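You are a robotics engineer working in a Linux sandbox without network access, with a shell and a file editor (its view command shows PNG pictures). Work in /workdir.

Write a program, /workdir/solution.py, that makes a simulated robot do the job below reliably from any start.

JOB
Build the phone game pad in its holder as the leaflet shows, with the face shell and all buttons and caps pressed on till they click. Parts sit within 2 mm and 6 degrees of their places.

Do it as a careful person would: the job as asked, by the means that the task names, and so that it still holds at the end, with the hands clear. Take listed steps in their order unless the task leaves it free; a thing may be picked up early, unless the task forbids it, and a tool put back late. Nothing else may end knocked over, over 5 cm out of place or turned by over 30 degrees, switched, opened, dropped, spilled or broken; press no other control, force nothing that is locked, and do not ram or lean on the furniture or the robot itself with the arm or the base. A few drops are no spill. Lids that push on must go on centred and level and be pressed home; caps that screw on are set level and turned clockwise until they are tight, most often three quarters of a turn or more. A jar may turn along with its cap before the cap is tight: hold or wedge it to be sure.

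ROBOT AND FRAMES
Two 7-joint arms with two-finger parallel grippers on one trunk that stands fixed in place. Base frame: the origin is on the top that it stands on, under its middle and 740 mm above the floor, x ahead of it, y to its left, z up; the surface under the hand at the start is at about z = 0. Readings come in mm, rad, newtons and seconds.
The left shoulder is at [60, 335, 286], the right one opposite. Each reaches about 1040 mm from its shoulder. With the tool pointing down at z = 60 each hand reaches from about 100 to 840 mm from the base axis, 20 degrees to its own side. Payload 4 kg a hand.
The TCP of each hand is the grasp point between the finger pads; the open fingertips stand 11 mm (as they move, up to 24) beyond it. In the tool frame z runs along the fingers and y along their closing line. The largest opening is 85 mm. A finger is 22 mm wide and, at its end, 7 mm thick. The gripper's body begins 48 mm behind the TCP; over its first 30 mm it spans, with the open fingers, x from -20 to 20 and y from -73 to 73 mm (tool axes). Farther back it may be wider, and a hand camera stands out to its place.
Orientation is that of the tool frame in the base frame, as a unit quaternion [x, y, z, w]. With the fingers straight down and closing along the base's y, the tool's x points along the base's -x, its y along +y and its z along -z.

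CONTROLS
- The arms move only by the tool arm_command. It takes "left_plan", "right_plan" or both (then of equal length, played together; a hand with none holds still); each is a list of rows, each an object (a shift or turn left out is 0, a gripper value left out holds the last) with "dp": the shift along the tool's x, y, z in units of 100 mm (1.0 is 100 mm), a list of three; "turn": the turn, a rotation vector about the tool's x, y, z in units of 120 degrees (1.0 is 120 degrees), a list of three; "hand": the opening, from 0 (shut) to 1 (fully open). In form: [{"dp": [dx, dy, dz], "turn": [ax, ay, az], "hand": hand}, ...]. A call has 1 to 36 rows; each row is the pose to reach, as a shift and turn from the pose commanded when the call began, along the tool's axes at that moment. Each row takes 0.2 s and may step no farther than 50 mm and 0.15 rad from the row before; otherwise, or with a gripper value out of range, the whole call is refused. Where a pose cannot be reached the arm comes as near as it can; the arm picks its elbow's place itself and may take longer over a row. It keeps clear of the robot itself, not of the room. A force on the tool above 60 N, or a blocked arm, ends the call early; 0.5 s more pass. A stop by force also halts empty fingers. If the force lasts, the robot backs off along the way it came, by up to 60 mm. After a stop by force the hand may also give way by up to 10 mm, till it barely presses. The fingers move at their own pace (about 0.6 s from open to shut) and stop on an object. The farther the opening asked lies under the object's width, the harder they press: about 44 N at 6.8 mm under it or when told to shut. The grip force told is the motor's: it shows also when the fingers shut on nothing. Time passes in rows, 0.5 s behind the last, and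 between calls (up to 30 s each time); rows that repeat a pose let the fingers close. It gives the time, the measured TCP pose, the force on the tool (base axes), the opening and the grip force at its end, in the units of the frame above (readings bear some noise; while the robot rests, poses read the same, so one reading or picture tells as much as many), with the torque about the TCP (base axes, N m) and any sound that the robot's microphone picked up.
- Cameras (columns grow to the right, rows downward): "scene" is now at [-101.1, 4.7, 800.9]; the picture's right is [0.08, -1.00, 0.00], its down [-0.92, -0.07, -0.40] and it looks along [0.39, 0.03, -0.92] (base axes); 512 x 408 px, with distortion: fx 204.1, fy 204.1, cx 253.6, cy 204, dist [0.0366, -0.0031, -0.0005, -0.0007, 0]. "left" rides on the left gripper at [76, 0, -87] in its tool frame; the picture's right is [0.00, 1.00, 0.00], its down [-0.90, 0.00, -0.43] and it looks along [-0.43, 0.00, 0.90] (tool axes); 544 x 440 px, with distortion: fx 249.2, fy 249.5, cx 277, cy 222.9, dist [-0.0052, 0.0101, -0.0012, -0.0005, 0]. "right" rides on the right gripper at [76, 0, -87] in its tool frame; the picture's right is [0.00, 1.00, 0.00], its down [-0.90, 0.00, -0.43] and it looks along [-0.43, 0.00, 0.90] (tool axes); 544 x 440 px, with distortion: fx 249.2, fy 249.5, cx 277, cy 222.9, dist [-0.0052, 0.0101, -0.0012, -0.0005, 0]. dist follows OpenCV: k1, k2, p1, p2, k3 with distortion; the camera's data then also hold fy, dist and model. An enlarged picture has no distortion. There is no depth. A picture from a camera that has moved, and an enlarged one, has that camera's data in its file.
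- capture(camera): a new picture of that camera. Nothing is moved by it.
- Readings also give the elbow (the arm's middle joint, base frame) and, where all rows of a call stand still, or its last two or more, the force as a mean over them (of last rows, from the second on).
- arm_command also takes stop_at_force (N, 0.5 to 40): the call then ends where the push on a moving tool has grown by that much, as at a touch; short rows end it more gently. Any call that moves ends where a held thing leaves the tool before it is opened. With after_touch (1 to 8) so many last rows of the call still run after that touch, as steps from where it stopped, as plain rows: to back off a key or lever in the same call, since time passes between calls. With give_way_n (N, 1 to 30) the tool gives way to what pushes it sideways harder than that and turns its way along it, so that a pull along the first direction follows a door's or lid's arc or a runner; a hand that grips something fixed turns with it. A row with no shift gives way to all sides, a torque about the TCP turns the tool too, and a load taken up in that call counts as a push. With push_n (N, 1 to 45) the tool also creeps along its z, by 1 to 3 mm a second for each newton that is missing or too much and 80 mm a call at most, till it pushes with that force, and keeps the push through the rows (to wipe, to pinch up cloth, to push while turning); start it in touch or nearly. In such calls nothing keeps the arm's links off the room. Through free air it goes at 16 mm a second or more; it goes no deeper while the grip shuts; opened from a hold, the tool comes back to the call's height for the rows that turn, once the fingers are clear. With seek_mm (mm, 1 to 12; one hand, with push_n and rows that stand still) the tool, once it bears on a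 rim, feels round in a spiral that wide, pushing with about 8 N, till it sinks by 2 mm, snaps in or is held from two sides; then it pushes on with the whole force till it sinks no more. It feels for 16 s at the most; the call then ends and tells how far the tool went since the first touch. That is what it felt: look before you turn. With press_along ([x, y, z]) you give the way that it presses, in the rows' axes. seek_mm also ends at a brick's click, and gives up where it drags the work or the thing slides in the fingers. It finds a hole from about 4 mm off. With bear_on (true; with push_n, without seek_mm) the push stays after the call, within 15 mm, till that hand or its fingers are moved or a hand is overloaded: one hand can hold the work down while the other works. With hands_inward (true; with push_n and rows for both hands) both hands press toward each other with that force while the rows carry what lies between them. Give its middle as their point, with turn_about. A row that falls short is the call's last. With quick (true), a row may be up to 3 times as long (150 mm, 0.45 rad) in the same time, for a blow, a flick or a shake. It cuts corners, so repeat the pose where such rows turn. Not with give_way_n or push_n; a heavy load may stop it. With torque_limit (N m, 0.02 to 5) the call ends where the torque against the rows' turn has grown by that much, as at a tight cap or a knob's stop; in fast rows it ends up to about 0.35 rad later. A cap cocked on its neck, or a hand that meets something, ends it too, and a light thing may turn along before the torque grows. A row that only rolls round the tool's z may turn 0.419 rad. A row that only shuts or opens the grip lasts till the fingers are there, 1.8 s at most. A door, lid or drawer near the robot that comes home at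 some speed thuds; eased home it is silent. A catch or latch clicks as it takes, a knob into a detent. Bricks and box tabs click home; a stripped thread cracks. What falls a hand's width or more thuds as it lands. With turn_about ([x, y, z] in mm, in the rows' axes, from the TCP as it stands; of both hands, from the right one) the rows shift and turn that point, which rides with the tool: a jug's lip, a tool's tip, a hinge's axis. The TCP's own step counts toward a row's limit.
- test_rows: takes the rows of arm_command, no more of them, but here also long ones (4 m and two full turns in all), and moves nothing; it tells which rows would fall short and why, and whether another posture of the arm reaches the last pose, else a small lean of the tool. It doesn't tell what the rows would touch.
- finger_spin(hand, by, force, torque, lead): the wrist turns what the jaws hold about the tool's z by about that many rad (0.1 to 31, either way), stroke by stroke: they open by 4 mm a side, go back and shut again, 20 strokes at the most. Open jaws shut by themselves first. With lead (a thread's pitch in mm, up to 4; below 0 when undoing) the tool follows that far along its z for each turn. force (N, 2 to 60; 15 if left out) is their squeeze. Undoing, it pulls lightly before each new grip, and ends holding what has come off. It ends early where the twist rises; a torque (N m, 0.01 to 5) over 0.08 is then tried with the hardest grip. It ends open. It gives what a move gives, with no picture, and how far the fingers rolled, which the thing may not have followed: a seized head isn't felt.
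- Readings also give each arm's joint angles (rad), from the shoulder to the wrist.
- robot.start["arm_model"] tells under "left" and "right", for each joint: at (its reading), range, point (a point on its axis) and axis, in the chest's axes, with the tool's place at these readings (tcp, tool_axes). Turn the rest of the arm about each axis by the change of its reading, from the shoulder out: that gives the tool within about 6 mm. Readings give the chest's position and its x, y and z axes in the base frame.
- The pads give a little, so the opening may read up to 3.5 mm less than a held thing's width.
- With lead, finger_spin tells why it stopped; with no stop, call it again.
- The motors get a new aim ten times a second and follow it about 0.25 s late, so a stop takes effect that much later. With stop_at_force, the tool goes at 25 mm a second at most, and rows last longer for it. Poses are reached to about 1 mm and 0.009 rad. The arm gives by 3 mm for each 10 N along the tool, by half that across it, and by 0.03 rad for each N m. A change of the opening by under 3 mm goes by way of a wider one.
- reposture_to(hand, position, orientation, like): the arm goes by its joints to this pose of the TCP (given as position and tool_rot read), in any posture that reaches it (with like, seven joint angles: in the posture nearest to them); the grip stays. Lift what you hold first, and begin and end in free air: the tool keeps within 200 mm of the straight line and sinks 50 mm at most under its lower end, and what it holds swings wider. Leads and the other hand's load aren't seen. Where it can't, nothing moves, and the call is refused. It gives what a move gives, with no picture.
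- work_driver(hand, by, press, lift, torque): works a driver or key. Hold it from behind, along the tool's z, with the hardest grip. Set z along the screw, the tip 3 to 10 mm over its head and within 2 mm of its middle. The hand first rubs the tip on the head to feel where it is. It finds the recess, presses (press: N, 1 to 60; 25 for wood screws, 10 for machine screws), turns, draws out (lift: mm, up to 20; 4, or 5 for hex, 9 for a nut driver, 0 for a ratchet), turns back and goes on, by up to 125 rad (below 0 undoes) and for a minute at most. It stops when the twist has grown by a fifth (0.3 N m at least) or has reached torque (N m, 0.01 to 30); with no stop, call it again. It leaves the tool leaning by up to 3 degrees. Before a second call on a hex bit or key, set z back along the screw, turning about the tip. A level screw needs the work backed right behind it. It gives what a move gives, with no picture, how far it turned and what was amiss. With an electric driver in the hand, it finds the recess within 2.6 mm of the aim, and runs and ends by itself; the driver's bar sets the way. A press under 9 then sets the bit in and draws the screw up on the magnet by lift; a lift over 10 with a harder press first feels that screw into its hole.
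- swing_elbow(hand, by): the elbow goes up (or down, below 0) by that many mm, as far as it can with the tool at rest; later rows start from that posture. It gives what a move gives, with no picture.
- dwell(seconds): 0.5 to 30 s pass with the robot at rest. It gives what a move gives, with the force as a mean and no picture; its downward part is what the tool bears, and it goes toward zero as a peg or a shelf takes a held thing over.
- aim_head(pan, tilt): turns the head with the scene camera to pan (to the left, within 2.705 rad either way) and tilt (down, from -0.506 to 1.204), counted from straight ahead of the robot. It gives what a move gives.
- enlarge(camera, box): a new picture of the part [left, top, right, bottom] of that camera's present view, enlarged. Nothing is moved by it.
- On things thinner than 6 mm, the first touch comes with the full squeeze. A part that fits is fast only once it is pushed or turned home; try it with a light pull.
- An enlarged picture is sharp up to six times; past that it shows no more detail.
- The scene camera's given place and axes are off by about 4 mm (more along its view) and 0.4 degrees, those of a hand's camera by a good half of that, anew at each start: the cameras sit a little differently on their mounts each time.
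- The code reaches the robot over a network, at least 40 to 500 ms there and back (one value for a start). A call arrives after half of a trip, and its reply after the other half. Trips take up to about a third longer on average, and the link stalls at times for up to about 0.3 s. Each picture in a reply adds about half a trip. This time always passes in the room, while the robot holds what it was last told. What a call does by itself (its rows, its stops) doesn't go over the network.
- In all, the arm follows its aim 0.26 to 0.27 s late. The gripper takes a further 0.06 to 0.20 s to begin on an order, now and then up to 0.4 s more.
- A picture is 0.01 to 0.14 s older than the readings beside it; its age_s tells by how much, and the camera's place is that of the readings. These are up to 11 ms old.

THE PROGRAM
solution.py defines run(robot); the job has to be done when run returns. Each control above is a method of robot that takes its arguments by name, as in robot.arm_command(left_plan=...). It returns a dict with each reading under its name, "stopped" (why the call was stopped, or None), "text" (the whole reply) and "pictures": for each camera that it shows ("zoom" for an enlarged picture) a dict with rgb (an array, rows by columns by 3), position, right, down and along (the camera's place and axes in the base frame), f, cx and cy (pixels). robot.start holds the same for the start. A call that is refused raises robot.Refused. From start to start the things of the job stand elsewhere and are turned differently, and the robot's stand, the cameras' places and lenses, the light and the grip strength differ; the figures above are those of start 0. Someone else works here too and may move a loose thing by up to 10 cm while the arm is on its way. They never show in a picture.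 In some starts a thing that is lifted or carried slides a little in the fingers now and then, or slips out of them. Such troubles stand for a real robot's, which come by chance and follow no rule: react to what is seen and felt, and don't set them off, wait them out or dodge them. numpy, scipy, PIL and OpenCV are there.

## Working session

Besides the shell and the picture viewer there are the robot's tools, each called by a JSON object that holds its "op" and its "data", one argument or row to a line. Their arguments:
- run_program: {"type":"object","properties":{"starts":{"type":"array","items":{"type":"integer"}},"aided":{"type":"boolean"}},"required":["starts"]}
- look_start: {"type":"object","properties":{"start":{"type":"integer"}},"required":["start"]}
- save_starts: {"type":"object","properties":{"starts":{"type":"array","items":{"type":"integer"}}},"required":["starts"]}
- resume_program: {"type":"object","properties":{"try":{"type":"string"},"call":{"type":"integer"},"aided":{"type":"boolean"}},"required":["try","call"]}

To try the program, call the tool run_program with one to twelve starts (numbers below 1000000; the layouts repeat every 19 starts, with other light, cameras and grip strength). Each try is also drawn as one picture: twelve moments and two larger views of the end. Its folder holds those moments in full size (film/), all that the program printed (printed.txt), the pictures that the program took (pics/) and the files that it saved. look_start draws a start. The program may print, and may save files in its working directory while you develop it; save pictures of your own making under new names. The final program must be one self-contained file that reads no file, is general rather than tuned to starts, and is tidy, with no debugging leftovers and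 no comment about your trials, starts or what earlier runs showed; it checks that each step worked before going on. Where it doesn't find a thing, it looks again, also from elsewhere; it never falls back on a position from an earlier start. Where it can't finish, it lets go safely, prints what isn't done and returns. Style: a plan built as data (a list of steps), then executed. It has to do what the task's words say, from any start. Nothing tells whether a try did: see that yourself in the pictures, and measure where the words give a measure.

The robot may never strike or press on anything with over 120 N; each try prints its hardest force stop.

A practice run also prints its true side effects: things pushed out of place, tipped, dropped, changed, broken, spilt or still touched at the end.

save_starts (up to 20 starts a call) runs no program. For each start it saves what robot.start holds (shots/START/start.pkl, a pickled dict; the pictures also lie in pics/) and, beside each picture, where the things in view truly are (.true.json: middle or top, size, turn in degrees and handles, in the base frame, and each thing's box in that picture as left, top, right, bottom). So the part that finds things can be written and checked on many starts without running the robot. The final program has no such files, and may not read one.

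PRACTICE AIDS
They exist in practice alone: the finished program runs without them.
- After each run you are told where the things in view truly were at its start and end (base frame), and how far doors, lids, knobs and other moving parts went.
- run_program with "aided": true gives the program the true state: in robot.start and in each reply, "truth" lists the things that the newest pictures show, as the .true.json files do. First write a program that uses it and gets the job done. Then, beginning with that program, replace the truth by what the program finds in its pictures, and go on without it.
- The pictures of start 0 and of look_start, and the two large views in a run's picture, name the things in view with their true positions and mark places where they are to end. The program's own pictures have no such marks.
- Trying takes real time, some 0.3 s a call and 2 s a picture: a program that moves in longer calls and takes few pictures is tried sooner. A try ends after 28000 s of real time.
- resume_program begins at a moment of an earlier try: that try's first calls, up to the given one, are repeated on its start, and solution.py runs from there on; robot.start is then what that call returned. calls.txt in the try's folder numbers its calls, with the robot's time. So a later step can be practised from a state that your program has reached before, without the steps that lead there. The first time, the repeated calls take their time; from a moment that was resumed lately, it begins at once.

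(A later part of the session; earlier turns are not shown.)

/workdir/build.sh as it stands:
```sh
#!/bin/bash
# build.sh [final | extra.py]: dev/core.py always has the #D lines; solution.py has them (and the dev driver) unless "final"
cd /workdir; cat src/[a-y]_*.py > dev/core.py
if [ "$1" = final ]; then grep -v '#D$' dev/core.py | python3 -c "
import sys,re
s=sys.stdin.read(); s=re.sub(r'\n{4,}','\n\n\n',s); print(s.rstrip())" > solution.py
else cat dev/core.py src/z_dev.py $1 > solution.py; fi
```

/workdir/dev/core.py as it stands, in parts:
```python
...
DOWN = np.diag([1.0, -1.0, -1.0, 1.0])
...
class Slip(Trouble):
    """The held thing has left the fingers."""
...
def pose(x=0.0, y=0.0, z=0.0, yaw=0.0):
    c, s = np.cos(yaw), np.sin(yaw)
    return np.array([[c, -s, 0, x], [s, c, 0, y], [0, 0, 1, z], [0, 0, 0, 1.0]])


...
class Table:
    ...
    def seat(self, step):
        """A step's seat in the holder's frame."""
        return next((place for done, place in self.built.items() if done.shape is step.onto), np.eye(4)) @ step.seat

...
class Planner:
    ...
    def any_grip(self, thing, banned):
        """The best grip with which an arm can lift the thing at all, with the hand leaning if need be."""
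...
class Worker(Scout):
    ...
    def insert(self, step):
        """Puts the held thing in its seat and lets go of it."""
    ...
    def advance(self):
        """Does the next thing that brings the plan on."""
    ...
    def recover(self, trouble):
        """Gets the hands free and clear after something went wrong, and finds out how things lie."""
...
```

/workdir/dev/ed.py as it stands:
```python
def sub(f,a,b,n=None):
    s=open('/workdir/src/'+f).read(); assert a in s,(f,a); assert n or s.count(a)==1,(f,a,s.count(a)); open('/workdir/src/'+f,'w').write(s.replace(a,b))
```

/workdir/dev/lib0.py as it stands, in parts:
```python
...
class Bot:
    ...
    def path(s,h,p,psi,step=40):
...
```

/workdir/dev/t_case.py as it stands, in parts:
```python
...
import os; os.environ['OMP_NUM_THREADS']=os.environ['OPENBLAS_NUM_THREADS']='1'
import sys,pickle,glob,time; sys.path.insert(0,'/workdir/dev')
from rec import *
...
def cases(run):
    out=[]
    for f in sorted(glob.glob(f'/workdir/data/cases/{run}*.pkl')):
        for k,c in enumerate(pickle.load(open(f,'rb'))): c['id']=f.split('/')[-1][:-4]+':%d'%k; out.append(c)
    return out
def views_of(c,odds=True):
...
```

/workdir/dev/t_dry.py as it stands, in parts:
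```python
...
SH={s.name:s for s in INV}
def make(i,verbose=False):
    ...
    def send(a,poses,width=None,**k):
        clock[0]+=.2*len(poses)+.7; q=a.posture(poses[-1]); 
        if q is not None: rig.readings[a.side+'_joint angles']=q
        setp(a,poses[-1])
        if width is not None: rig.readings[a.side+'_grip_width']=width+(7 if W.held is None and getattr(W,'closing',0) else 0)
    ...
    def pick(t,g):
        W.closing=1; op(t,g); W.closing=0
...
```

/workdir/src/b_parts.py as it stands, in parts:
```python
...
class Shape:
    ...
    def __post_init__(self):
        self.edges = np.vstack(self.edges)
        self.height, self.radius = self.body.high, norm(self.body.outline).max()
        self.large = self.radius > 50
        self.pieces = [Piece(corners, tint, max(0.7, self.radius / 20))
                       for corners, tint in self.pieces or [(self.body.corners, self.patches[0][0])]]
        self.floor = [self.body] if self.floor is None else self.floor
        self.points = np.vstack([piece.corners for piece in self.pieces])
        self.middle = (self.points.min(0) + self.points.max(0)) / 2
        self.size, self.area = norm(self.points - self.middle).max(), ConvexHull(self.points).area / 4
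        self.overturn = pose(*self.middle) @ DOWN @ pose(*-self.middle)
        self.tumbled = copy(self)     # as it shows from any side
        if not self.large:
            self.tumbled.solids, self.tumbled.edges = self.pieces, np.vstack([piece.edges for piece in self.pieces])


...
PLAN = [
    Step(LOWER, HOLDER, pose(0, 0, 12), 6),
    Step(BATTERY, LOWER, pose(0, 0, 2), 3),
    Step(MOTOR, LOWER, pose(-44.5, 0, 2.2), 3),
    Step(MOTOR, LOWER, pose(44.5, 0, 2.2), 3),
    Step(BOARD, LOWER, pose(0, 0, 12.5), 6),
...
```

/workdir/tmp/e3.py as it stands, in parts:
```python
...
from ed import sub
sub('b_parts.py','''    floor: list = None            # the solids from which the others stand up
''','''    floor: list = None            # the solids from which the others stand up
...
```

```bash
cd /workdir && python3 - <<'EOF'
import sys; sys.path.insert(0,'/workdir/dev')
from ed import sub
sub('b_parts.py','self.large = self.radius > 50','self.large = bool(self.radius > 50)')
EOF
./build.sh tmp/exp_slip.py; cat > dev/t_flow.py <<'EOF'
"""runs the recovery code with saved views, to catch plain errors"""
import sys; sys.path.insert(0,'/workdir/dev')
import t_case
from t_dry import *
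C={c['id']:c for c in t_case.cases('017')}
for wide,close in (('017_21:4','017_21:5'),('017_23:15','017_23:15'),('017_23:13','017_23:14')):
    W=make(2,True); T=W.table; c=C[wide]; shape=SH[c['shape']]; T.holder=c['holder']
    for a in W.rig.arms: a.holder=T.holder
    core.log=lambda *w: print(*w) if w[0] in ('candidate','stray grip','set down') else 0
    for st in PLAN:
        if st.shape is shape: break
        T.built[st]=T.seat(st); T.loose.remove(next(t for t in T.loose if t.shape is st.shape))
    t=next(t for t in T.loose if t.shape is shape); g=W.planner.any_grip(t,[]); W.pick(t,g)
    W.views_round=lambda s,p,r: t_case.views_of(C[wide if r>100 else close])
    q=W.held[1].arm; q.send([pose(*c['point'][:2],90)@DOWN])
    W.recover(Slip('x')); print([ (t.shape.name,t.astray) for t in T.loose if t.shape is shape])
    for _ in range(3):
        try: W.advance()
        except Trouble as e: print('trouble',e)
        print('  ->',[(t.shape.name,t.astray,t.doubtful) for t in T.loose if t.shape is shape],len(T.built),W.shaken)
EOF
python3 dev/t_flow.py 2>&1 | cut -c1-170 | tail -40
```

```text
candidate -3 3 pink button 125 [316.48 -78.23   4.86] tilt 87.75305825335766 rating 0.8506154010548673
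Traceback (most recent call last):
  File "/workdir/dev/t_flow.py", line 16, in <module>
    W.recover(Slip('x')); print([ (t.shape.name,t.astray) for t in T.loose if t.shape is shape])
    ~~~~~~~~~^^^^^^^^^^^
  File "/workdir/dev/core.py", line 2038, in recover
    self.track(thing.shape, grip.arm.tool[:3, 3])
    ~~~~~~~~~~^^^^^^^^^^^^^^^^^^^^^^^^^^^^^^^^^^^
  File "/workdir/dev/core.py", line 1768, in track
    thing = self.examine(shape, lead, reach)
  File "/workdir/dev/core.py", line 1745, in examine
    leads = [carry(place, shape.middle) for place, rating in self.candidates(shape, point, reach)
                                                             ~~~~~~~~~~~~~~~^^^^^^^^^^^^^^^^^^^^^
  File "/workdir/dev/core.py", line 1740, in candidates
    RECORD[-1 - k] += (shape.name, found[0][0])  #D
    ~~~~~~^^^^^^^^
IndexError: list index out of range
```

```bash
cd /workdir && sed -i "s/^C={c\['id'\]/core.RECORD+=[()]*5\nC={c['id']/" dev/t_flow.py; python3 dev/t_flow.py 2>&1 | cut -c1-170 | tail -40
```

```text
candidate 2 3 pink button 125 [316.48 -78.23   4.86] tilt 87.75305825335766 rating 0.8506154010548673
candidate 2 3 pink button 19.0 [316.15 -78.42   5.73] tilt 88.21708565085892 rating 0.9407044367760184
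[('pink button', True)]
stray grip right [324.1  -75.26  25.91] width 10 20 lean 11.45915590261643
set down [431.37  66.93   0.41] tilt 5.757929622191814 lean 70.99999999999999 fall 1.1665639194222734
  -> [('pink button', False, True)] 15 False
  -> [('pink button', False, False)] 15 False
  -> [] 16 False
candidate 2 3 circuit board 125 [ 365.62 -103.85   10.51] tilt 14.31418137770279 rating 0.8505097899053029
candidate 2 3 circuit board 125 [ 365.66 -103.84   10.71] tilt 14.769389710504576 rating 0.8493714597598732
candidate 2 3 circuit board 82.3688228352089 [ 365.64 -103.84   10.56] tilt 14.37050893947531 rating 0.8553181300923907
candidate 2 3 circuit board 82.3688228352089 [ 365.65 -103.84   10.68] tilt 14.691040937403077 rating 0.8457773167286784
[('circuit board', True)]
stray grip right [356.69 -59.51  29.33] width 55 65 lean 13.78483963053992
set down [ 127.5 -156.5    0. ] tilt 0.0 lean 4.100675813548037 fall 4.464635851104671
  -> [('circuit board', False, True)] 4 True
candidate 2 3 circuit board 82.3688228352089 [ 179.42 -209.41    5.93] tilt 8.830256534190935 rating -0.07378873314445575
  -> [('circuit board', False, False)] 4 True
  -> [('circuit board', False, False)] 4 False
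candidate 2 3 rumble motor 125 [ 249.24 -116.84   17.77] tilt 88.5747677481549 rating 0.8024895444700673
candidate 2 3 rumble motor 27.078226179417452 [ 249.36 -116.65   18.79] tilt 94.17248545155526 rating 0.7047423295408533
[('rumble motor', False), ('rumble motor', True)]
stray grip left [ 239.94 -123.41   41.82] width 24 34 lean 18.907607239317144
set down [ 143.63 -204.16    0.45] tilt 4.264878226404831 lean 71.0 fall 1.6390602387915507
  -> [('rumble motor', False, False), ('rumble motor', False, True)] 2 True
  -> [('rumble motor', False, False), ('rumble motor', False, False)] 2 True
  -> [('rumble motor', False, False), ('rumble motor', False, False)] 2 False
```

{"op": "run_program", "data": {
  "starts": [36,44,40,53,73,45,50,58,66,43,51,27],
  "aided": true
}}

```text
start 36: the program ran to its end; ended at 1378 s after 780 calls; force stops 0; side effects: none; picture: runs/019_start36/film.png
truly, at the start (base frame, mm): lower shell middle [265.0, 206.0, 9.0], turned 118.0 degrees; pad battery middle [291.0, 475.0, 4.0], turned -122.0 degrees; circuit board middle [463.0, 171.0, 14.0], turned -85.0 degrees; rumble motor middle [372.0, 191.0, 5.0], turned 116.0 degrees; contact rubber middle [410.0, 356.0, 14.0], turned -65.0 degrees; rumble motor middle [533.0, 349.0, 5.0], turned 44.0 degrees; contact rubber middle [437.0, 298.0, 14.0], turned -65.0 degrees; face shell middle [163.0, -149.0, 8.0], turned -3.0 degrees; thumb cap middle [401.0, 142.0, 7.0], turned -75.0 degrees; shoulder bar middle [394.0, -38.0, 6.0], turned -86.0 degrees; thumb cap middle [224.0, -224.0, 7.0], turned -171.0 degrees; direction cross middle [402.0, -94.0, 7.0], turned 63.0 degrees; play button middle [497.0, -187.0, 6.0], turned 114.0 degrees; play button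 middle [436.0, -329.0, 6.0], turned -145.0 degrees; play button middle [371.0, 88.0, 6.0], turned 52.0 degrees; leaflet middle [626.0, 38.0, 133.0], turned -90.0 degrees
truly, at the end (base frame, mm): lower shell middle [302.0, 38.0, 21.0], turned -90.0 degrees; pad battery middle [302.0, 38.0, 18.0], turned 90.0 degrees; circuit board middle [365.0, 95.0, 16.0], turned -90.0 degrees; rumble motor middle [302.0, 82.0, 19.0], turned -90.0 degrees; contact rubber middle [410.0, 356.0, 14.0], turned -65.0 degrees; rumble motor middle [303.0, -7.0, 19.0], turned -90.0 degrees; contact rubber middle [437.0, 298.0, 14.0], turned -65.0 degrees; face shell middle [163.0, -149.0, 8.0], turned -3.0 degrees; shoulder bar middle [154.0, -324.0, 6.0], turned 78.0 degrees; thumb cap middle [399.0, 142.0, 8.0], turned -75.0 degrees; shoulder bar middle [394.0, -38.0, 6.0], turned -86.0 degrees; direction cross middle [402.0, -94.0, 7.0], turned 63.0 degrees; home button middle [398.0, -414.0, 6.0], turned 107.0 degrees; play button middle [497.0, -187.0, 6.0], turned 114.0 degrees; play button middle [436.0, -329.0, 6.0], turned -145.0 degrees; play button middle [191.0, -348.0, 6.0], turned 99.0 degrees
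................................................................................................................................................................................................................................................................................................................................................................................................................................................................................................................................................................................................................................................................................................................................................................................................................................................................................................................................................................................................................................................................................................................................................................................................................................................................................................................................................................................................................................................................................................................................................................................................................................................................................................................................................................................................................................................................................................................................................................................................................................................................................................................................................................................................................................................................................................................................................................................................................................................................................................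...................................................................................................

start 44: the program ran to its end; ended at 1725 s after 947 calls; force stops 0; side effects: none; picture: runs/019_start44/film.png
truly, at the start (base frame, mm): lower shell middle [237.0, 133.0, 9.0], turned -17.0 degrees; pad battery middle [323.0, 248.0, 4.0], turned 44.0 degrees; circuit board middle [426.0, 130.0, 14.0], turned -53.0 degrees; rumble motor middle [262.0, 291.0, 5.0], turned 144.0 degrees; stick module middle [255.0, 419.0, 8.0], turned -112.0 degrees; contact rubber middle [425.0, 349.0, 14.0], turned -106.0 degrees; rumble motor middle [505.0, 339.0, 5.0], turned -44.0 degrees; stick module middle [205.0, 267.0, 8.0], turned 81.0 degrees; contact rubber middle [408.0, 287.0, 14.0], turned -106.0 degrees; face shell middle [275.0, -265.0, 8.0], turned 31.0 degrees; shoulder bar middle [460.0, -150.0, 6.0], turned 179.0 degrees; thumb cap middle [381.0, -547.0, 7.0], turned 146.0 degrees; thumb cap middle [520.0, -443.0, 7.0], turned 33.0 degrees; direction cross middle [379.0, -464.0, 7.0], turned -8.0 degrees; home button middle [511.0, -291.0, 6.0], turned 161.0 degrees; play button middle [470.0, -344.0, 6.0], turned -123.0 degrees
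truly, at the end (base frame, mm): lower shell middle [302.0, -62.0, 21.0], turned -90.0 degrees; pad battery middle [302.0, -62.0, 18.0], turned -90.0 degrees; circuit board middle [129.0, -156.0, 3.0], turned 73.0 degrees; rumble motor middle [301.0, -18.0, 19.0], turned -89.0 degrees; stick module middle [255.0, 419.0, 8.0], turned -112.0 degrees; contact rubber middle [425.0, 349.0, 14.0], turned -106.0 degrees; rumble motor middle [302.0, -106.0, 19.0], turned -90.0 degrees; stick module middle [205.0, 267.0, 8.0], turned 81.0 degrees; contact rubber middle [408.0, 287.0, 14.0], turned -106.0 degrees; face shell middle [275.0, -265.0, 8.0], turned 31.0 degrees; shoulder bar middle [460.0, -150.0, 6.0], turned 179.0 degrees; thumb cap middle [381.0, -547.0, 7.0], turned 146.0 degrees; shoulder bar middle [197.0, -412.0, 6.0], turned 49.0 degrees; thumb cap middle [520.0, -443.0, 7.0], turned 33.0 degrees; direction cross middle [379.0, -464.0, 7.0], turned -8.0 degrees; home button middle [511.0, -291.0, 6.0], turned 161.0 degrees
....................................................................................................................................................................................................................................................................................................................................................................................................................................................................................................................................................................................................................................................................................................................................................................................................................................................................................................................................................................................................................................................................................................................................................................................................................................................................................................................................................................................................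...............................................................................................................................................................................................................................................................................................................................................................................................................................................................................................................................................................................................................................................................................................................................................................................................................................................................................................................................................................................................................................................................................................................................................................................................

start 40: the program ran to its end; ended at 1630 s after 906 calls; force stops 0; side effects: none; picture: runs/019_start40/film.png
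truly, at the start (base frame, mm): lower shell middle [315.0, 338.0, 9.0], turned 149.0 degrees; pad battery middle [416.0, 203.0, 4.0], turned -6.0 degrees; circuit board middle [447.0, 358.0, 14.0], turned -90.0 degrees; rumble motor middle [272.0, 451.0, 5.0], turned -26.0 degrees; stick module middle [181.0, 179.0, 8.0], turned -162.0 degrees; contact rubber middle [566.0, 500.0, 14.0], turned -106.0 degrees; stick module middle [265.0, 520.0, 8.0], turned -176.0 degrees; contact rubber middle [548.0, 439.0, 14.0], turned -106.0 degrees; face shell middle [133.0, 36.0, 8.0], turned -92.0 degrees; shoulder bar middle [254.0, -378.0, 6.0], turned -61.0 degrees; thumb cap middle [527.0, -219.0, 7.0], turned 146.0 degrees; shoulder bar middle [321.0, -48.0, 6.0], turned 95.0 degrees; thumb cap middle [365.0, -77.0, 7.0], turned 161.0 degrees; direction cross middle [205.0, 98.0, 7.0], turned -20.0 degrees; home button middle [322.0, -9.0, 6.0], turned 30.0 degrees; play button middle [418.0, -318.0, 6.0], turned -139.0 degrees
truly, at the end (base frame, mm): lower shell middle [302.0, 138.0, 21.0], turned -90.0 degrees; pad battery middle [302.0, 138.0, 18.0], turned -90.0 degrees; circuit board middle [381.0, 139.0, 10.0], turned -90.0 degrees; rumble motor middle [302.0, 182.0, 19.0], turned -90.0 degrees; contact rubber middle [566.0, 500.0, 14.0], turned -106.0 degrees; stick module middle [265.0, 520.0, 8.0], turned -176.0 degrees; contact rubber middle [548.0, 439.0, 14.0], turned -106.0 degrees; face shell middle [133.0, 36.0, 8.0], turned -92.0 degrees; shoulder bar middle [254.0, -378.0, 6.0], turned -61.0 degrees; thumb cap middle [527.0, -219.0, 7.0], turned 146.0 degrees; thumb cap middle [365.0, -77.0, 7.0], turned 161.0 degrees; direction cross middle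 [205.0, 98.0, 7.0], turned -20.0 degrees; play button middle [418.0, -318.0, 6.0], turned -139.0 degrees; play button middle [490.0, -262.0, 6.0], turned -141.0 degrees; play button middle [343.0, -283.0, 6.0], turned 40.0 degrees; compact case middle [305.0, -673.0, 4.0], turned -92.0 degrees
........................................................................................................................................................................................................................................................................................................................................................................................................................................................................................................................................................................................................................................................................................................................................................................................................................................................................................................................................................................................................................................................................................................................................................................................................................................................................................................................................................................................................................................................................................................................................................................................................................................................................................................................................................................................................................................................................................................................................................................................................................................................................................................................................................................................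...........................................................................................................................................................................................................................................................................................................................................................................................................

start 53: the program ran to its end; ended at 2808 s after 1304 calls; force stops 0; side effects: none; picture: runs/019_start53/film.png
truly, at the start (base frame, mm): lower shell middle [346.0, 367.0, 9.0], turned 106.0 degrees; pad battery middle [470.0, 17.0, 4.0], turned 170.0 degrees; circuit board middle [414.0, 163.0, 14.0], turned -66.0 degrees; rumble motor middle [162.0, 30.0, 5.0], turned 160.0 degrees; stick module middle [273.0, 277.0, 8.0], turned -102.0 degrees; contact rubber middle [489.0, 355.0, 14.0], turned -93.0 degrees; rumble motor middle [326.0, 199.0, 5.0], turned 9.0 degrees; stick module middle [414.0, -53.0, 8.0], turned -25.0 degrees; contact rubber middle [486.0, 291.0, 14.0], turned -93.0 degrees; face shell middle [165.0, -208.0, 8.0], turned -46.0 degrees; shoulder bar middle [484.0, -402.0, 6.0], turned 16.0 degrees; thumb cap middle [543.0, -357.0, 7.0], turned 93.0 degrees; thumb cap middle [433.0, -336.0, 7.0], turned -65.0 degrees; direction cross middle [375.0, 5.0, 7.0], turned 119.0 degrees; play button middle [256.0, -322.0, 6.0], turned -139.0 degrees; play button middle [339.0, 70.0, 6.0], turned 67.0 degrees
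truly, at the end (base frame, mm): lower shell middle [303.0, -61.0, 21.0], turned -90.0 degrees; pad battery middle [302.0, -62.0, 18.0], turned -90.0 degrees; circuit board middle [303.0, -62.0, 28.0], turned -90.0 degrees; stick module middle [291.0, -78.0, 35.0], turned -90.0 degrees; contact rubber middle [301.0, -108.0, 29.0], turned -154.0 degrees; rumble motor middle [302.0, -105.0, 19.0], turned -90.0 degrees; stick module middle [291.0, -45.0, 35.0], turned 0.0 degrees; contact rubber middle [301.0, -16.0, 29.0], turned -51.0 degrees; face shell middle [303.0, -61.0, 31.0], turned -90.0 degrees; shoulder bar middle [325.0, -95.0, 38.0], turned 90.0 degrees; thumb cap middle [291.0, -78.0, 43.0], turned 153.0 degrees; thumb cap middle [291.0, -45.0, 43.0], turned -19.0 degrees; direction cross middle [300.0, -15.0, 39.0], turned 1.0 degrees; home button middle [317.0, -61.0, 38.0], turned 90.0 degrees; play button middle [312.0, -107.0, 38.0], turned 28.0 degrees; play button middle [301.0, -119.0, 38.0], turned 50.0 degrees
.....................................................................................................................................................................................................................................................................................................................................................................................................................................................................................................................................................................................................................................................................................................................................................................................................................................................................................................................................................................................................................................................................................................................................................................................................................................................................................................................................................................................................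..............................................................................................................................................................................................................................................................................................................................................................................................................................................................................................................................................................................................................................................................................................................................................................................................................................................................................................................................................................................................................................................................................................................................................................................................

start 73: the program ran to its end; ended at 842 s after 196 calls; force stops 0; side effects: none; picture: runs/019_start73/film.png
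truly, at the start (base frame, mm): lower shell middle [395.0, 248.0, 9.0], turned 58.0 degrees; pad battery middle [299.0, 661.0, 4.0], turned 159.0 degrees; circuit board middle [374.0, 436.0, 14.0], turned -78.0 degrees; contact rubber middle [387.0, 633.0, 14.0], turned -85.0 degrees; rumble motor middle [572.0, 451.0, 5.0], turned 32.0 degrees; stick module middle [15.0, 479.0, 8.0], turned 151.0 degrees; contact rubber middle [392.0, 570.0, 14.0], turned -85.0 degrees; face shell middle [26.0, 136.0, 8.0], turned 71.0 degrees; shoulder bar middle [520.0, -78.0, 6.0], turned 98.0 degrees; thumb cap middle [303.0, 5.0, 7.0], turned 5.0 degrees; thumb cap middle [251.0, -267.0, 7.0], turned -173.0 degrees; direction cross middle [232.0, -115.0, 7.0], turned 102.0 degrees; home button middle [334.0, 60.0, 6.0], turned -44.0 degrees; play button middle [320.0, -46.0, 6.0], turned -48.0 degrees; play button middle [233.0, 50.0, 6.0], turned 110.0 degrees; play button middle [437.0, -163.0, 6.0], turned 71.0 degrees
truly, at the end (base frame, mm): lower shell middle [251.0, 188.0, 21.0], turned -90.0 degrees; pad battery middle [334.0, 644.0, 4.0], turned 146.0 degrees; circuit board middle [374.0, 436.0, 14.0], turned -78.0 degrees; stick module middle [273.0, 591.0, 8.0], turned 40.0 degrees; contact rubber middle [388.0, 634.0, 14.0], turned -86.0 degrees; rumble motor middle [572.0, 451.0, 5.0], turned 32.0 degrees; stick module middle [15.0, 479.0, 8.0], turned 151.0 degrees; contact rubber middle [392.0, 570.0, 14.0], turned -86.0 degrees; face shell middle [26.0, 136.0, 8.0], turned 71.0 degrees; shoulder bar middle [520.0, -78.0, 6.0], turned 98.0 degrees; shoulder bar middle [68.0, -63.0, 6.0], turned -87.0 degrees; direction cross middle [232.0, -115.0, 7.0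], turned 102.0 degrees; play button middle [437.0, -163.0, 6.0], turned 71.0 degrees; compact case middle [255.0, -623.0, 4.0], turned -92.0 degrees; compact case middle [255.0, -715.0, 4.0], turned -90.0 degrees; rubber rest middle [390.0, 604.0, 6.0], turned -86.0 degrees
............................................................................................................................................................................................................................................................................................................................................................................................................................................................................................................................................................................................................................................................................................................................................................................................................................................................................................................................................................................................................................................................................................................................................................................................................................................................................................................................................................................................................................................................................................................................................................................................................................................................................................................................................................................................................................................................................................................................................................................................................................................................................................................................................................................................................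.......................................................................................................................................................................................................................................................................................................................................................................................

start 45: the program ran to its end; ended at 3006 s after 1369 calls; force stops 0; side effects: none; picture: runs/019_start45/film.png
truly, at the start (base frame, mm): lower shell middle [303.0, 306.0, 9.0], turned 110.0 degrees; pad battery middle [474.0, -24.0, 4.0], turned -106.0 degrees; circuit board middle [452.0, 184.0, 14.0], turned -76.0 degrees; contact rubber middle [427.0, 457.0, 14.0], turned -91.0 degrees; rumble motor middle [363.0, 451.0, 5.0], turned -118.0 degrees; contact rubber middle [426.0, 393.0, 14.0], turned -91.0 degrees; face shell middle [393.0, -254.0, 8.0], turned 80.0 degrees; shoulder bar middle [318.0, -134.0, 6.0], turned -147.0 degrees; thumb cap middle [216.0, -232.0, 7.0], turned 45.0 degrees; thumb cap middle [514.0, -130.0, 7.0], turned 174.0 degrees; direction cross middle [414.0, -48.0, 7.0], turned 82.0 degrees; home button middle [213.0, -159.0, 6.0], turned -40.0 degrees; play button middle [243.0, -67.0, 6.0], turned -157.0 degrees; play button middle [573.0, -105.0, 6.0], turned 169.0 degrees; play button middle [394.0, 6.0, 6.0], turned -102.0 degrees; play button middle [447.0, 78.0, 6.0], turned 138.0 degrees
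truly, at the end (base frame, mm): lower shell middle [302.0, 88.0, 21.0], turned -90.0 degrees; circuit board middle [302.0, 87.0, 28.0], turned -90.0 degrees; contact rubber middle [300.0, 41.0, 29.0], turned -105.0 degrees; rumble motor middle [302.0, 131.0, 19.0], turned -90.0 degrees; contact rubber middle [300.0, 133.0, 29.0], turned 93.0 degrees; face shell middle [302.0, 88.0, 31.0], turned -90.0 degrees; thumb cap middle [216.0, -232.0, 7.0], turned 45.0 degrees; thumb cap middle [514.0, -130.0, 7.0], turned 174.0 degrees; direction cross middle [414.0, -48.0, 7.0], turned 82.0 degrees; play button middle [394.0, 6.0, 6.0], turned -102.0 degrees; play button middle [300.0, 53.0, 38.0], turned 134.0 degrees; compact case middle [304.0, -723.0, 4.0], turned -92.0 degrees; rubber rest middle [427.0, 427.0, 6.0], turned -91.0 degrees; compact case middle [304.0, -815.0, 4.0], turned -90.0 degrees
............................................................................................................................................................................................................................................................................................................................................................................................................................................................................................................................................................................................................................................................................................................................................................................................................................................................................................................................................................................................................................................................................................................................................................................................................................................................................................................................................................................................................................................................................................................................................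.......................................................................................................................................................................................................................................................................................................................................................................................................................................................................................................................................................................................................................................................................................................................................................................................................................................................................................................................................................................................................................................................

start 50: the program ran to its end; ended at 3004 s after 951 calls; force stops 0; side effects: none; picture: runs/019_start50/film.png
truly, at the start (base frame, mm): lower shell middle [178.0, 225.0, 9.0], turned -72.0 degrees; pad battery middle [416.0, -77.0, 4.0], turned 153.0 degrees; circuit board middle [367.0, 229.0, 14.0], turned -85.0 degrees; rumble motor middle [375.0, 487.0, 5.0], turned 8.0 degrees; stick module middle [452.0, 121.0, 8.0], turned -8.0 degrees; contact rubber middle [501.0, 407.0, 14.0], turned -91.0 degrees; rumble motor middle [280.0, 498.0, 5.0], turned 149.0 degrees; stick module middle [258.0, 240.0, 8.0], turned -170.0 degrees; contact rubber middle [500.0, 343.0, 14.0], turned -91.0 degrees; face shell middle [120.0, 16.0, 8.0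], turned -101.0 degrees; shoulder bar middle [271.0, -272.0, 6.0], turned -74.0 degrees; thumb cap middle [389.0, -284.0, 7.0], turned -48.0 degrees; shoulder bar middle [223.0, -349.0, 6.0], turned 12.0 degrees; thumb cap middle [553.0, -337.0, 7.0], turned 168.0 degrees; direction cross middle [196.0, -65.0, 7.0], turned 52.0 degrees; home button middle [539.0, -300.0, 6.0], turned 135.0 degrees
truly, at the end (base frame, mm): lower shell middle [302.0, 38.0, 21.0], turned -90.0 degrees; pad battery middle [302.0, 39.0, 18.0], turned -90.0 degrees; circuit board middle [367.0, 229.0, 14.0], turned -85.0 degrees; rumble motor middle [323.0, 116.0, 23.0], turned -94.0 degrees; stick module middle [452.0, 121.0, 8.0], turned -8.0 degrees; contact rubber middle [501.0, 407.0, 14.0], turned -91.0 degrees; rumble motor middle [302.0, 83.0, 19.0], turned -90.0 degrees; stick module middle [258.0, 240.0, 8.0], turned -170.0 degrees; contact rubber middle [500.0, 343.0, 14.0], turned -91.0 degrees; face shell middle [120.0, 16.0, 8.0], turned -101.0 degrees; thumb cap middle [389.0, -284.0, 7.0], turned -48.0 degrees; shoulder bar middle [223.0, -349.0, 6.0], turned 12.0 degrees; thumb cap middle [553.0, -337.0, 7.0], turned 168.0 degrees; direction cross middle [196.0, -65.0, 7.0], turned 52.0 degrees; home button middle [539.0, -300.0, 6.0], turned 135.0 degrees; play button middle [177.0, -364.0, 6.0], turned -91.0 degrees
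................................................................................................................................................................................................................................................................................................................................................................................................................................................................................................................................................................................................................................................................................................................................................................................................................................................................................................................................................................................................................................................................................................................................................................................................................................................................................................................................................................................................................................................................................................................................................................................................................................................................................................................................................................................................................................................................................................................................................................................................................................................................................................................................................................................................................................................................................................................................................................................................................................................................................................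...................................................................................................

start 58: the program ran to its end; ended at 1278 s after 491 calls; force stops 0; side effects: none; picture: runs/019_start58/film.png
truly, at the start (base frame, mm): lower shell middle [54.0, 165.0, 9.0], turned -69.0 degrees; pad battery middle [421.0, 6.0, 4.0], turned 178.0 degrees; circuit board middle [383.0, 263.0, 14.0], turned -84.0 degrees; contact rubber middle [447.0, 446.0, 14.0], turned -122.0 degrees; stick module middle [266.0, 171.0, 8.0], turned 33.0 degrees; contact rubber middle [413.0, 391.0, 14.0], turned -122.0 degrees; face shell middle [411.0, -335.0, 8.0], turned -152.0 degrees; shoulder bar middle [296.0, -329.0, 6.0], turned -99.0 degrees; thumb cap middle [261.0, -358.0, 7.0], turned -105.0 degrees; thumb cap middle [309.0, -169.0, 7.0], turned -64.0 degrees; direction cross middle [78.0, -127.0, 7.0], turned -34.0 degrees; home button middle [379.0, 95.0, 6.0], turned 149.0 degrees; play button middle [344.0, -179.0, 6.0], turned -23.0 degrees; play button middle [273.0, -275.0, 6.0], turned -1.0 degrees; leaflet middle [576.0, 38.0, 133.0], turned -90.0 degrees; rubber rest middle [431.0, 420.0, 6.0], turned -122.0 degrees
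truly, at the end (base frame, mm): lower shell middle [252.0, 38.0, 21.0], turned -90.0 degrees; pad battery middle [251.0, 37.0, 18.0], turned -90.0 degrees; circuit board middle [252.0, 37.0, 28.0], turned -89.0 degrees; contact rubber middle [489.0, 537.0, 15.0], turned -131.0 degrees; contact rubber middle [248.0, 83.0, 29.0], turned 176.0 degrees; face shell middle [411.0, -335.0, 8.0], turned -152.0 degrees; shoulder bar middle [296.0, -329.0, 6.0], turned -99.0 degrees; thumb cap middle [261.0, -358.0, 7.0], turned -105.0 degrees; shoulder bar middle [161.0, -395.0, 6.0], turned 158.0 degrees; thumb cap middle [309.0, -169.0, 7.0], turned -64.0 degrees; direction cross middle [78.0, -127.0, 7.0], turned -34.0 degrees; home button middle [379.0, 95.0, 6.0], turned 149.0 degrees; play button middle [344.0, -179.0, 6.0], turned -23.0 degrees; play button middle [273.0, -275.0, 6.0], turned -1.0 degrees; rubber rest middle [430.0, 420.0, 6.0], turned -121.0 degrees; compact case middle [254.0, -773.0, 4.0], turned -92.0 degrees
........................................................................................................................................................................................................................................................................................................................................................................................................................................................................................................................................................................................................................................................................................................................................................................................................................................................................................................................................................................................................................................................................................................................................................................................................................................................................................................................................................................................................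...........................................................................................................................................................................................................................................................................................................................................................................................................................................................................................................................................................................................................................................................................................................................................................................................................................................................................................................................................................................................................................................................................................................................................................................................

start 66: the program ran to its end; ended at 1434 s after 687 calls; force stops 0; side effects: none; picture: runs/019_start66/film.png
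truly, at the start (base frame, mm): lower shell middle [113.0, -177.0, 9.0], turned 39.0 degrees; pad battery middle [289.0, 8.0, 4.0], turned 101.0 degrees; circuit board middle [402.0, -51.0, 14.0], turned -80.0 degrees; rumble motor middle [509.0, 305.0, 5.0], turned 165.0 degrees; stick module middle [122.0, 84.0, 8.0], turned 36.0 degrees; contact rubber middle [530.0, 231.0, 14.0], turned -107.0 degrees; rumble motor middle [271.0, 59.0, 5.0], turned -4.0 degrees; stick module middle [432.0, 239.0, 8.0], turned -162.0 degrees; contact rubber middle [511.0, 170.0, 14.0], turned -107.0 degrees; face shell middle [338.0, -326.0, 8.0], turned 3.0 degrees; thumb cap middle [289.0, -567.0, 7.0], turned 66.0 degrees; shoulder bar middle [634.0, -435.0, 6.0], turned -66.0 degrees; thumb cap middle [547.0, -416.0, 7.0], turned -57.0 degrees; direction cross middle [303.0, -401.0, 7.0], turned 62.0 degrees; play button middle [402.0, -166.0, 6.0], turned 11.0 degrees; leaflet middle [619.0, -150.0, 133.0], turned -94.0 degrees
truly, at the end (base frame, mm): lower shell middle [302.0, -162.0, 21.0], turned -90.0 degrees; pad battery middle [302.0, -162.0, 18.0], turned -90.0 degrees; circuit board middle [402.0, -51.0, 14.0], turned -80.0 degrees; rumble motor middle [509.0, 305.0, 5.0], turned 165.0 degrees; stick module middle [122.0, 84.0, 8.0], turned 36.0 degrees; contact rubber middle [530.0, 231.0, 14.0], turned -107.0 degrees; rumble motor middle [287.0, -114.0, 24.0], turned 0.0 degrees; stick module middle [432.0, 239.0, 8.0], turned -162.0 degrees; contact rubber middle [511.0, 170.0, 14.0], turned -107.0 degrees; face shell middle [338.0, -326.0, 8.0], turned 3.0 degrees; thumb cap middle [289.0, -567.0, 7.0], turned 66.0 degrees; thumb cap middle [547.0, -416.0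, 7.0], turned -57.0 degrees; direction cross middle [303.0, -401.0, 7.0], turned 62.0 degrees; home button middle [151.0, -564.0, 6.0], turned -129.0 degrees; play button middle [188.0, -513.0, 6.0], turned -52.0 degrees; play button middle [402.0, -166.0, 6.0], turned 11.0 degrees
....................................................................................................................................................................................................................................................................................................................................................................................................................................................................................................................................................................................................................................................................................................................................................................................................................................................................................................................................................................................................................................................................................................................................................................................................................................................................................................................................................................................................................................................................................................................................................................................................................................................................................................................................................................................................................................................................................................................................................................................................................................................................................................................................................................................................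...............................................................................................................................................................................................................................................................................................................................................................................................

start 43: the program ran to its end; ended at 3007 s after 1236 calls; force stops 0; side effects: none; picture: runs/019_start43/film.png
truly, at the start (base frame, mm): lower shell middle [171.0, 93.0, 9.0], turned 59.0 degrees; pad battery middle [202.0, 393.0, 4.0], turned -176.0 degrees; circuit board middle [444.0, 211.0, 14.0], turned -83.0 degrees; rumble motor middle [420.0, 547.0, 5.0], turned -1.0 degrees; stick module middle [399.0, -71.0, 8.0], turned -9.0 degrees; contact rubber middle [583.0, 361.0, 14.0], turned -115.0 degrees; rumble motor middle [410.0, 359.0, 5.0], turned 0.0 degrees; stick module middle [314.0, 248.0, 8.0], turned 48.0 degrees; contact rubber middle [557.0, 303.0, 14.0], turned -115.0 degrees; face shell middle [243.0, -130.0, 8.0], turned -3.0 degrees; thumb cap middle [459.0, -17.0, 7.0], turned 115.0 degrees; thumb cap middle [344.0, -119.0, 7.0], turned -15.0 degrees; direction cross middle [444.0, -275.0, 7.0], turned 108.0 degrees; home button middle [430.0, -189.0, 6.0], turned -86.0 degrees; play button middle [298.0, -258.0, 6.0], turned -137.0 degrees; play button middle [413.0, -320.0, 6.0], turned 86.0 degrees
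truly, at the end (base frame, mm): lower shell middle [302.0, 38.0, 21.0], turned -90.0 degrees; circuit board middle [302.0, 38.0, 28.0], turned -90.0 degrees; rumble motor middle [303.0, -6.0, 19.0], turned -90.0 degrees; stick module middle [291.0, 55.0, 35.0], turned 0.0 degrees; contact rubber middle [301.0, -8.0, 29.0], turned -173.0 degrees; rumble motor middle [302.0, 82.0, 19.0], turned -90.0 degrees; stick module middle [291.0, 22.0, 35.0], turned 0.0 degrees; contact rubber middle [301.0, 84.0, 29.0], turned -144.0 degrees; face shell middle [302.0, 38.0, 31.0], turned -90.0 degrees; thumb cap middle [459.0, -17.0, 7.0], turned 115.0 degrees; shoulder bar middle [299.0, 51.0, 42.0], turned 33.0 degrees; thumb cap middle [344.0, -119.0, 7.0], turned -15.0 degrees; direction cross middle [444.0, -275.0, 7.0], turned 108.0 degrees; play button middle [298.0, -258.0, 6.0], turned -137.0 degrees; play button middle [413.0, -320.0, 6.0], turned 86.0 degrees; play button middle [186.0, -468.0, 6.0], turned 42.0 degrees
................................................................................................................................................................................................................................................................................................................................................................................................................................................................................................................................................................................................................................................................................................................................................................................................................................................................................................................................................................................................................................................................................................................................................................................................................................................................................................................................................................................................................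...................................................................................................................................................................................................................................................................................................................................................................................................................................................................................................................................................................................................................................................................................................................................................................................................................................................................................................................................................................................................................................................................................................................................................................................

start 51: the program ran to its end; ended at 3009 s after 1593 calls; force stops 0; side effects: none; picture: runs/019_start51/film.png
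truly, at the start (base frame, mm): lower shell middle [303.0, 517.0, 9.0], turned 12.0 degrees; pad battery middle [146.0, 330.0, 4.0], turned 2.0 degrees; circuit board middle [423.0, 205.0, 14.0], turned -60.0 degrees; rumble motor middle [303.0, 334.0, 5.0], turned -23.0 degrees; stick module middle [354.0, 447.0, 8.0], turned -156.0 degrees; contact rubber middle [487.0, 377.0, 14.0], turned -120.0 degrees; rumble motor middle [621.0, 350.0, 5.0], turned -170.0 degrees; stick module middle [403.0, 339.0, 8.0], turned -170.0 degrees; contact rubber middle [455.0, 322.0, 14.0], turned -120.0 degrees; face shell middle [156.0, -26.0, 8.0], turned -48.0 degrees; shoulder bar middle [481.0, -254.0, 6.0], turned 171.0 degrees; thumb cap middle [289.0, -117.0, 7.0], turned 79.0 degrees; shoulder bar middle [140.0, -242.0, 6.0], turned 52.0 degrees; thumb cap middle [128.0, -286.0, 7.0], turned 97.0 degrees; direction cross middle [401.0, 62.0, 7.0], turned 72.0 degrees; home button middle [348.0, -98.0, 6.0], turned 140.0 degrees
truly, at the end (base frame, mm): lower shell middle [302.0, 38.0, 21.0], turned -90.0 degrees; circuit board middle [302.0, 38.0, 28.0], turned -90.0 degrees; stick module middle [290.0, 21.0, 35.0], turned 179.0 degrees; contact rubber middle [299.0, -8.0, 29.0], turned -23.0 degrees; rumble motor middle [301.0, -7.0, 19.0], turned -91.0 degrees; stick module middle [290.0, 54.0, 35.0], turned 179.0 degrees; contact rubber middle [300.0, 84.0, 29.0], turned -165.0 degrees; face shell middle [302.0, 38.0, 31.0], turned -90.0 degrees; shoulder bar middle [481.0, -254.0, 6.0], turned 171.0 degrees; thumb cap middle [289.0, -117.0, 7.0], turned 79.0 degrees; shoulder bar middle [134.0, -241.0, 3.0], turned 56.0 degrees; thumb cap middle [128.0,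 -286.0, 7.0], turned 97.0 degrees; direction cross middle [401.0, 62.0, 7.0], turned 72.0 degrees; play button middle [485.0, -87.0, 6.0], turned 139.0 degrees; play button middle [355.0, -476.0, 6.0], turned 31.0 degrees; play button middle [431.0, -344.0, 6.0], turned 77.0 degrees
...................................................................................................................................................................................................................................................................................................................................................................................................................................................................................................................................................................................................................................................................................................................................................................................................................................................................................................................................................................................................................................................................................................................................................................................................................................................................................................................................................................................................................................................................................................................................................................................................................................................................................................................................................................................................................................................................................................................................................................................................................................................................................................................................................................................................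................................................................................................................................................................................................................................................................................................................................................................................................

start 27: the program ran to its end; ended at 1445 s after 903 calls; force stops 0; side effects: none; picture: runs/019_start27/film.png
truly, at the start (base frame, mm): lower shell middle [126.0, 133.0, 9.0], turned 65.0 degrees; pad battery middle [258.0, 305.0, 4.0], turned -97.0 degrees; circuit board middle [405.0, 325.0, 14.0], turned -75.0 degrees; rumble motor middle [356.0, 162.0, 5.0], turned 67.0 degrees; stick module middle [247.0, 232.0, 8.0], turned -31.0 degrees; contact rubber middle [528.0, 451.0, 14.0], turned -96.0 degrees; rumble motor middle [330.0, 488.0, 5.0], turned -42.0 degrees; stick module middle [214.0, 403.0, 8.0], turned -172.0 degrees; contact rubber middle [521.0, 387.0, 14.0], turned -96.0 degrees; face shell middle [195.0, -102.0, 8.0], turned 141.0 degrees; shoulder bar middle [278.0, -272.0, 6.0], turned 173.0 degrees; thumb cap middle [401.0, -20.0, 7.0], turned -32.0 degrees; direction cross middle [313.0, -66.0, 7.0], turned 19.0 degrees; home button middle [344.0, 8.0, 6.0], turned -154.0 degrees; play button middle [378.0, -368.0, 6.0], turned -26.0 degrees; play button middle [362.0, 125.0, 6.0], turned -134.0 degrees
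truly, at the end (base frame, mm): lower shell middle [252.0, 88.0, 21.0], turned -90.0 degrees; pad battery middle [251.0, 89.0, 18.0], turned -90.0 degrees; circuit board middle [372.0, 315.0, 11.0], turned -75.0 degrees; rumble motor middle [251.0, 132.0, 19.0], turned 90.0 degrees; stick module middle [247.0, 232.0, 8.0], turned -31.0 degrees; contact rubber middle [528.0, 451.0, 14.0], turned -96.0 degrees; rumble motor middle [251.0, 44.0, 19.0], turned -90.0 degrees; stick module middle [214.0, 403.0, 8.0], turned -172.0 degrees; contact rubber middle [521.0, 387.0, 14.0], turned -96.0 degrees; face shell middle [195.0, -102.0, 8.0], turned 141.0 degrees; shoulder bar middle [278.0, -272.0, 6.0], turned 173.0 degrees; thumb cap middle [401.0, -20.0, 7.0], turned -32.0 degrees; direction cross middle [313.0, -66.0, 7.0], turned 19.0 degrees; home button middle [344.0, 8.0, 6.0], turned -154.0 degrees; play button middle [378.0, -368.0, 6.0], turned -26.0 degrees; play button middle [362.0, 125.0, 6.0], turned -134.0 degrees
.........................................................................................................................................................................................................................................................................................................................................................................................................................................................................................................................................................................................................................................................................................................................................................................................................................................................................................................................................................................................................................................................................................................................................................................................................................................................................................................................................................................................................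..........................................................................................................................................................................................................................................................................................................................................................................................................................................................................................................................................................................................................................................................................................................................................................................................................................................................................................................................................................................................................................................................................................................................................................................................
```

```bash
cd /workdir; cat > dev/brief.py <<'EOF'
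"""brief.py RUN [from-pattern] [n]: condensed log"""
import sys,re,glob
for f in sorted(glob.glob(f'/workdir/runs/{sys.argv[1]}*/printed.txt')):
    L=[l.rstrip() for l in open(f) if not l.startswith('....')]
    out=[];last=None;n=0
    for l in L:
        if l.startswith('---'): s=l.split(); t='|%s@%d'%(s[1],float(s[-3]))
        elif l.startswith('==='): t='DROP-'+l.split()[-2]
        elif l.startswith('TROUBLE'): t='' if 'purpose' in l else '['+l[8:45]+']'
        elif l.startswith('  stray grip'): t='R'
        elif l.startswith('  survey'): t='S'
        elif l.startswith('  explore'): t='x'
        elif l.startswith(('TAKE','STOPPED','CRASH','DONE')): t=l[:32]
        else: continue
        if t==last: n+=1; continue
        if last: out.append(last+('*%d'%n if n>1 else ''))
        last,n=t,1
    out.append(last or '')
    s=re.sub(r'(\|\d+@\d+ )+(\|\d+@\d+)',r'\2',' '.join(out)); s=re.sub(r'(.{8,90}?)\1{2,}',r'(\1)..',s)
    print(f.split('/')[3][4:],s[:int(sys.argv[2]) if len(sys.argv)>2 else 700])
EOF
python3 dev/brief.py 019
```

```text
start27 |3@217 [the part slipped out of the fingers] DROP-mid |4@421 [the part slipped out of the fingers]( [no hand can get at the fallen circuit] S)..TOPPED no hand can get at the f DONE 1444.5 ['circuit board', 'c
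start36 |0@94 DROP-lift* |3@298 [the rumble motor does not go in] |4@387 DROP-mid( [no hand can get at the fallen circuit] S)..TOPPED no hand can get at the f DONE 1377.9 ['circuit board', 'c
start40 x |0@104 DROP-seat R |3@353 [the part slipped out of the fingers]*2 R |4@691 DROP-seat R [the fingers did not get the circuit b] S R [the part slipped out of the fingers]( [no hand can get at the fallen circuit] S)..TOPPED no hand can get at the f DONE 1630.2 ['circuit board', 'c
start43 x*6 |1@209 [the part slipped out of the fingers] R*2 |3@642 DROP-mid R |7@998 DROP-lift |11@1254 DROP-seat S |12@1435( x*12 S x*12 [no shoulder bar is to be found] S).. x*2 STOPPED the job takes too long DONE 3006.7 ['shoulder bar', 'pu
start44 |0@93 DROP-lift [something is in the way of the finger] S |1@290 [the part slipped out of the fingers] R [the battery has slid in the fingers] [the part slipped out of the fingers] R |4@743 DROP-seat R [the fingers did not get the circuit b] S R [the part slipped out of the fingers] R [the fingers did not get the circuit b] S R( [the fingers did not get the circuit b] S).. [the part slipped out of the fingers] [no hand can get at the circuit board(] S [the fingers did not get the circuit b)..] S [no hand can get at the circuit board] S [no hand can get at the circuit board] S STOPPED the circuit board does n DONE 1724.6 ['circuit board', 'c
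start45 x |1@156 DROP-mid( [something is in the way of the finger] S).. |5@628 DROP-seat R*3 [the fingers did not get the contact r] S R [the part slipped out of the fingers] R*6 [the part slipped out of the fingers] R*2 |9@1978 DROP-mid R TAKE BACK False R |13@2547 DROP-mid |14@2677 [the teal button is out of view] [the part slipped out of the fingers] R*2 |15@2985 STOPPED the job takes too long DONE 3005.6 ['pink button', 'yel
start50 |2@198 [the part slipped out of the fingers] S |3@547( x*12 S x*12 [no rumble motor is to be found] S).. x*6 STOPPED the job takes too long DONE 3003.7 ['rumble motor', 'ci
start51 |1@150 [the right arm falls short]*5 S |2@279 [the part slipped out of the fingers] R |3@538 DROP-seat R |6@875 [the part slipped out of the fingers] S R*4 |7@1413 DROP-lift |11@1662 DROP-lift*( R [reposture_to was refused: it found no] S).. R STOPPED the job takes too long DONE 3008.4 ['shoulder bar', 'sh
start53 |1@143 DROP-lift* |4@338 [the part slipped out of the fingers] S |5@402 DROP-mid |9@647 DROP-lift |13@979 DROP-seat S R |17@1351 DROP-mid R [the left arm finds no way there] S x*12 S x*12 [no direction cross is to be found] S x*12 S x*12 [no direction cross is to be found] S x*12 S R |19@2758 DONE 2808.0 []
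start58 x*2 |2@227 DROP-lift* |4@481( [the fingers did not get the circuit b] S).. |6@744 DROP-lift R [the left arm finds no way there]*24 STOPPED the left arm finds no wa DONE 1277.7 ['contact rubber', '
start66 x |2@182 DROP-seat R [the part slipped out of the fingers(] S [no hand can get at the fallen rumble )..] STOPPED no hand can get at the f DONE 1434.4 ['rumble motor', 'ru
start73 x*12 |1@307 DROP-lift* R [the left arm finds no way there]*24 STOPPED the left arm finds no wa DONE 842.1 ['battery', 'rumble m
```

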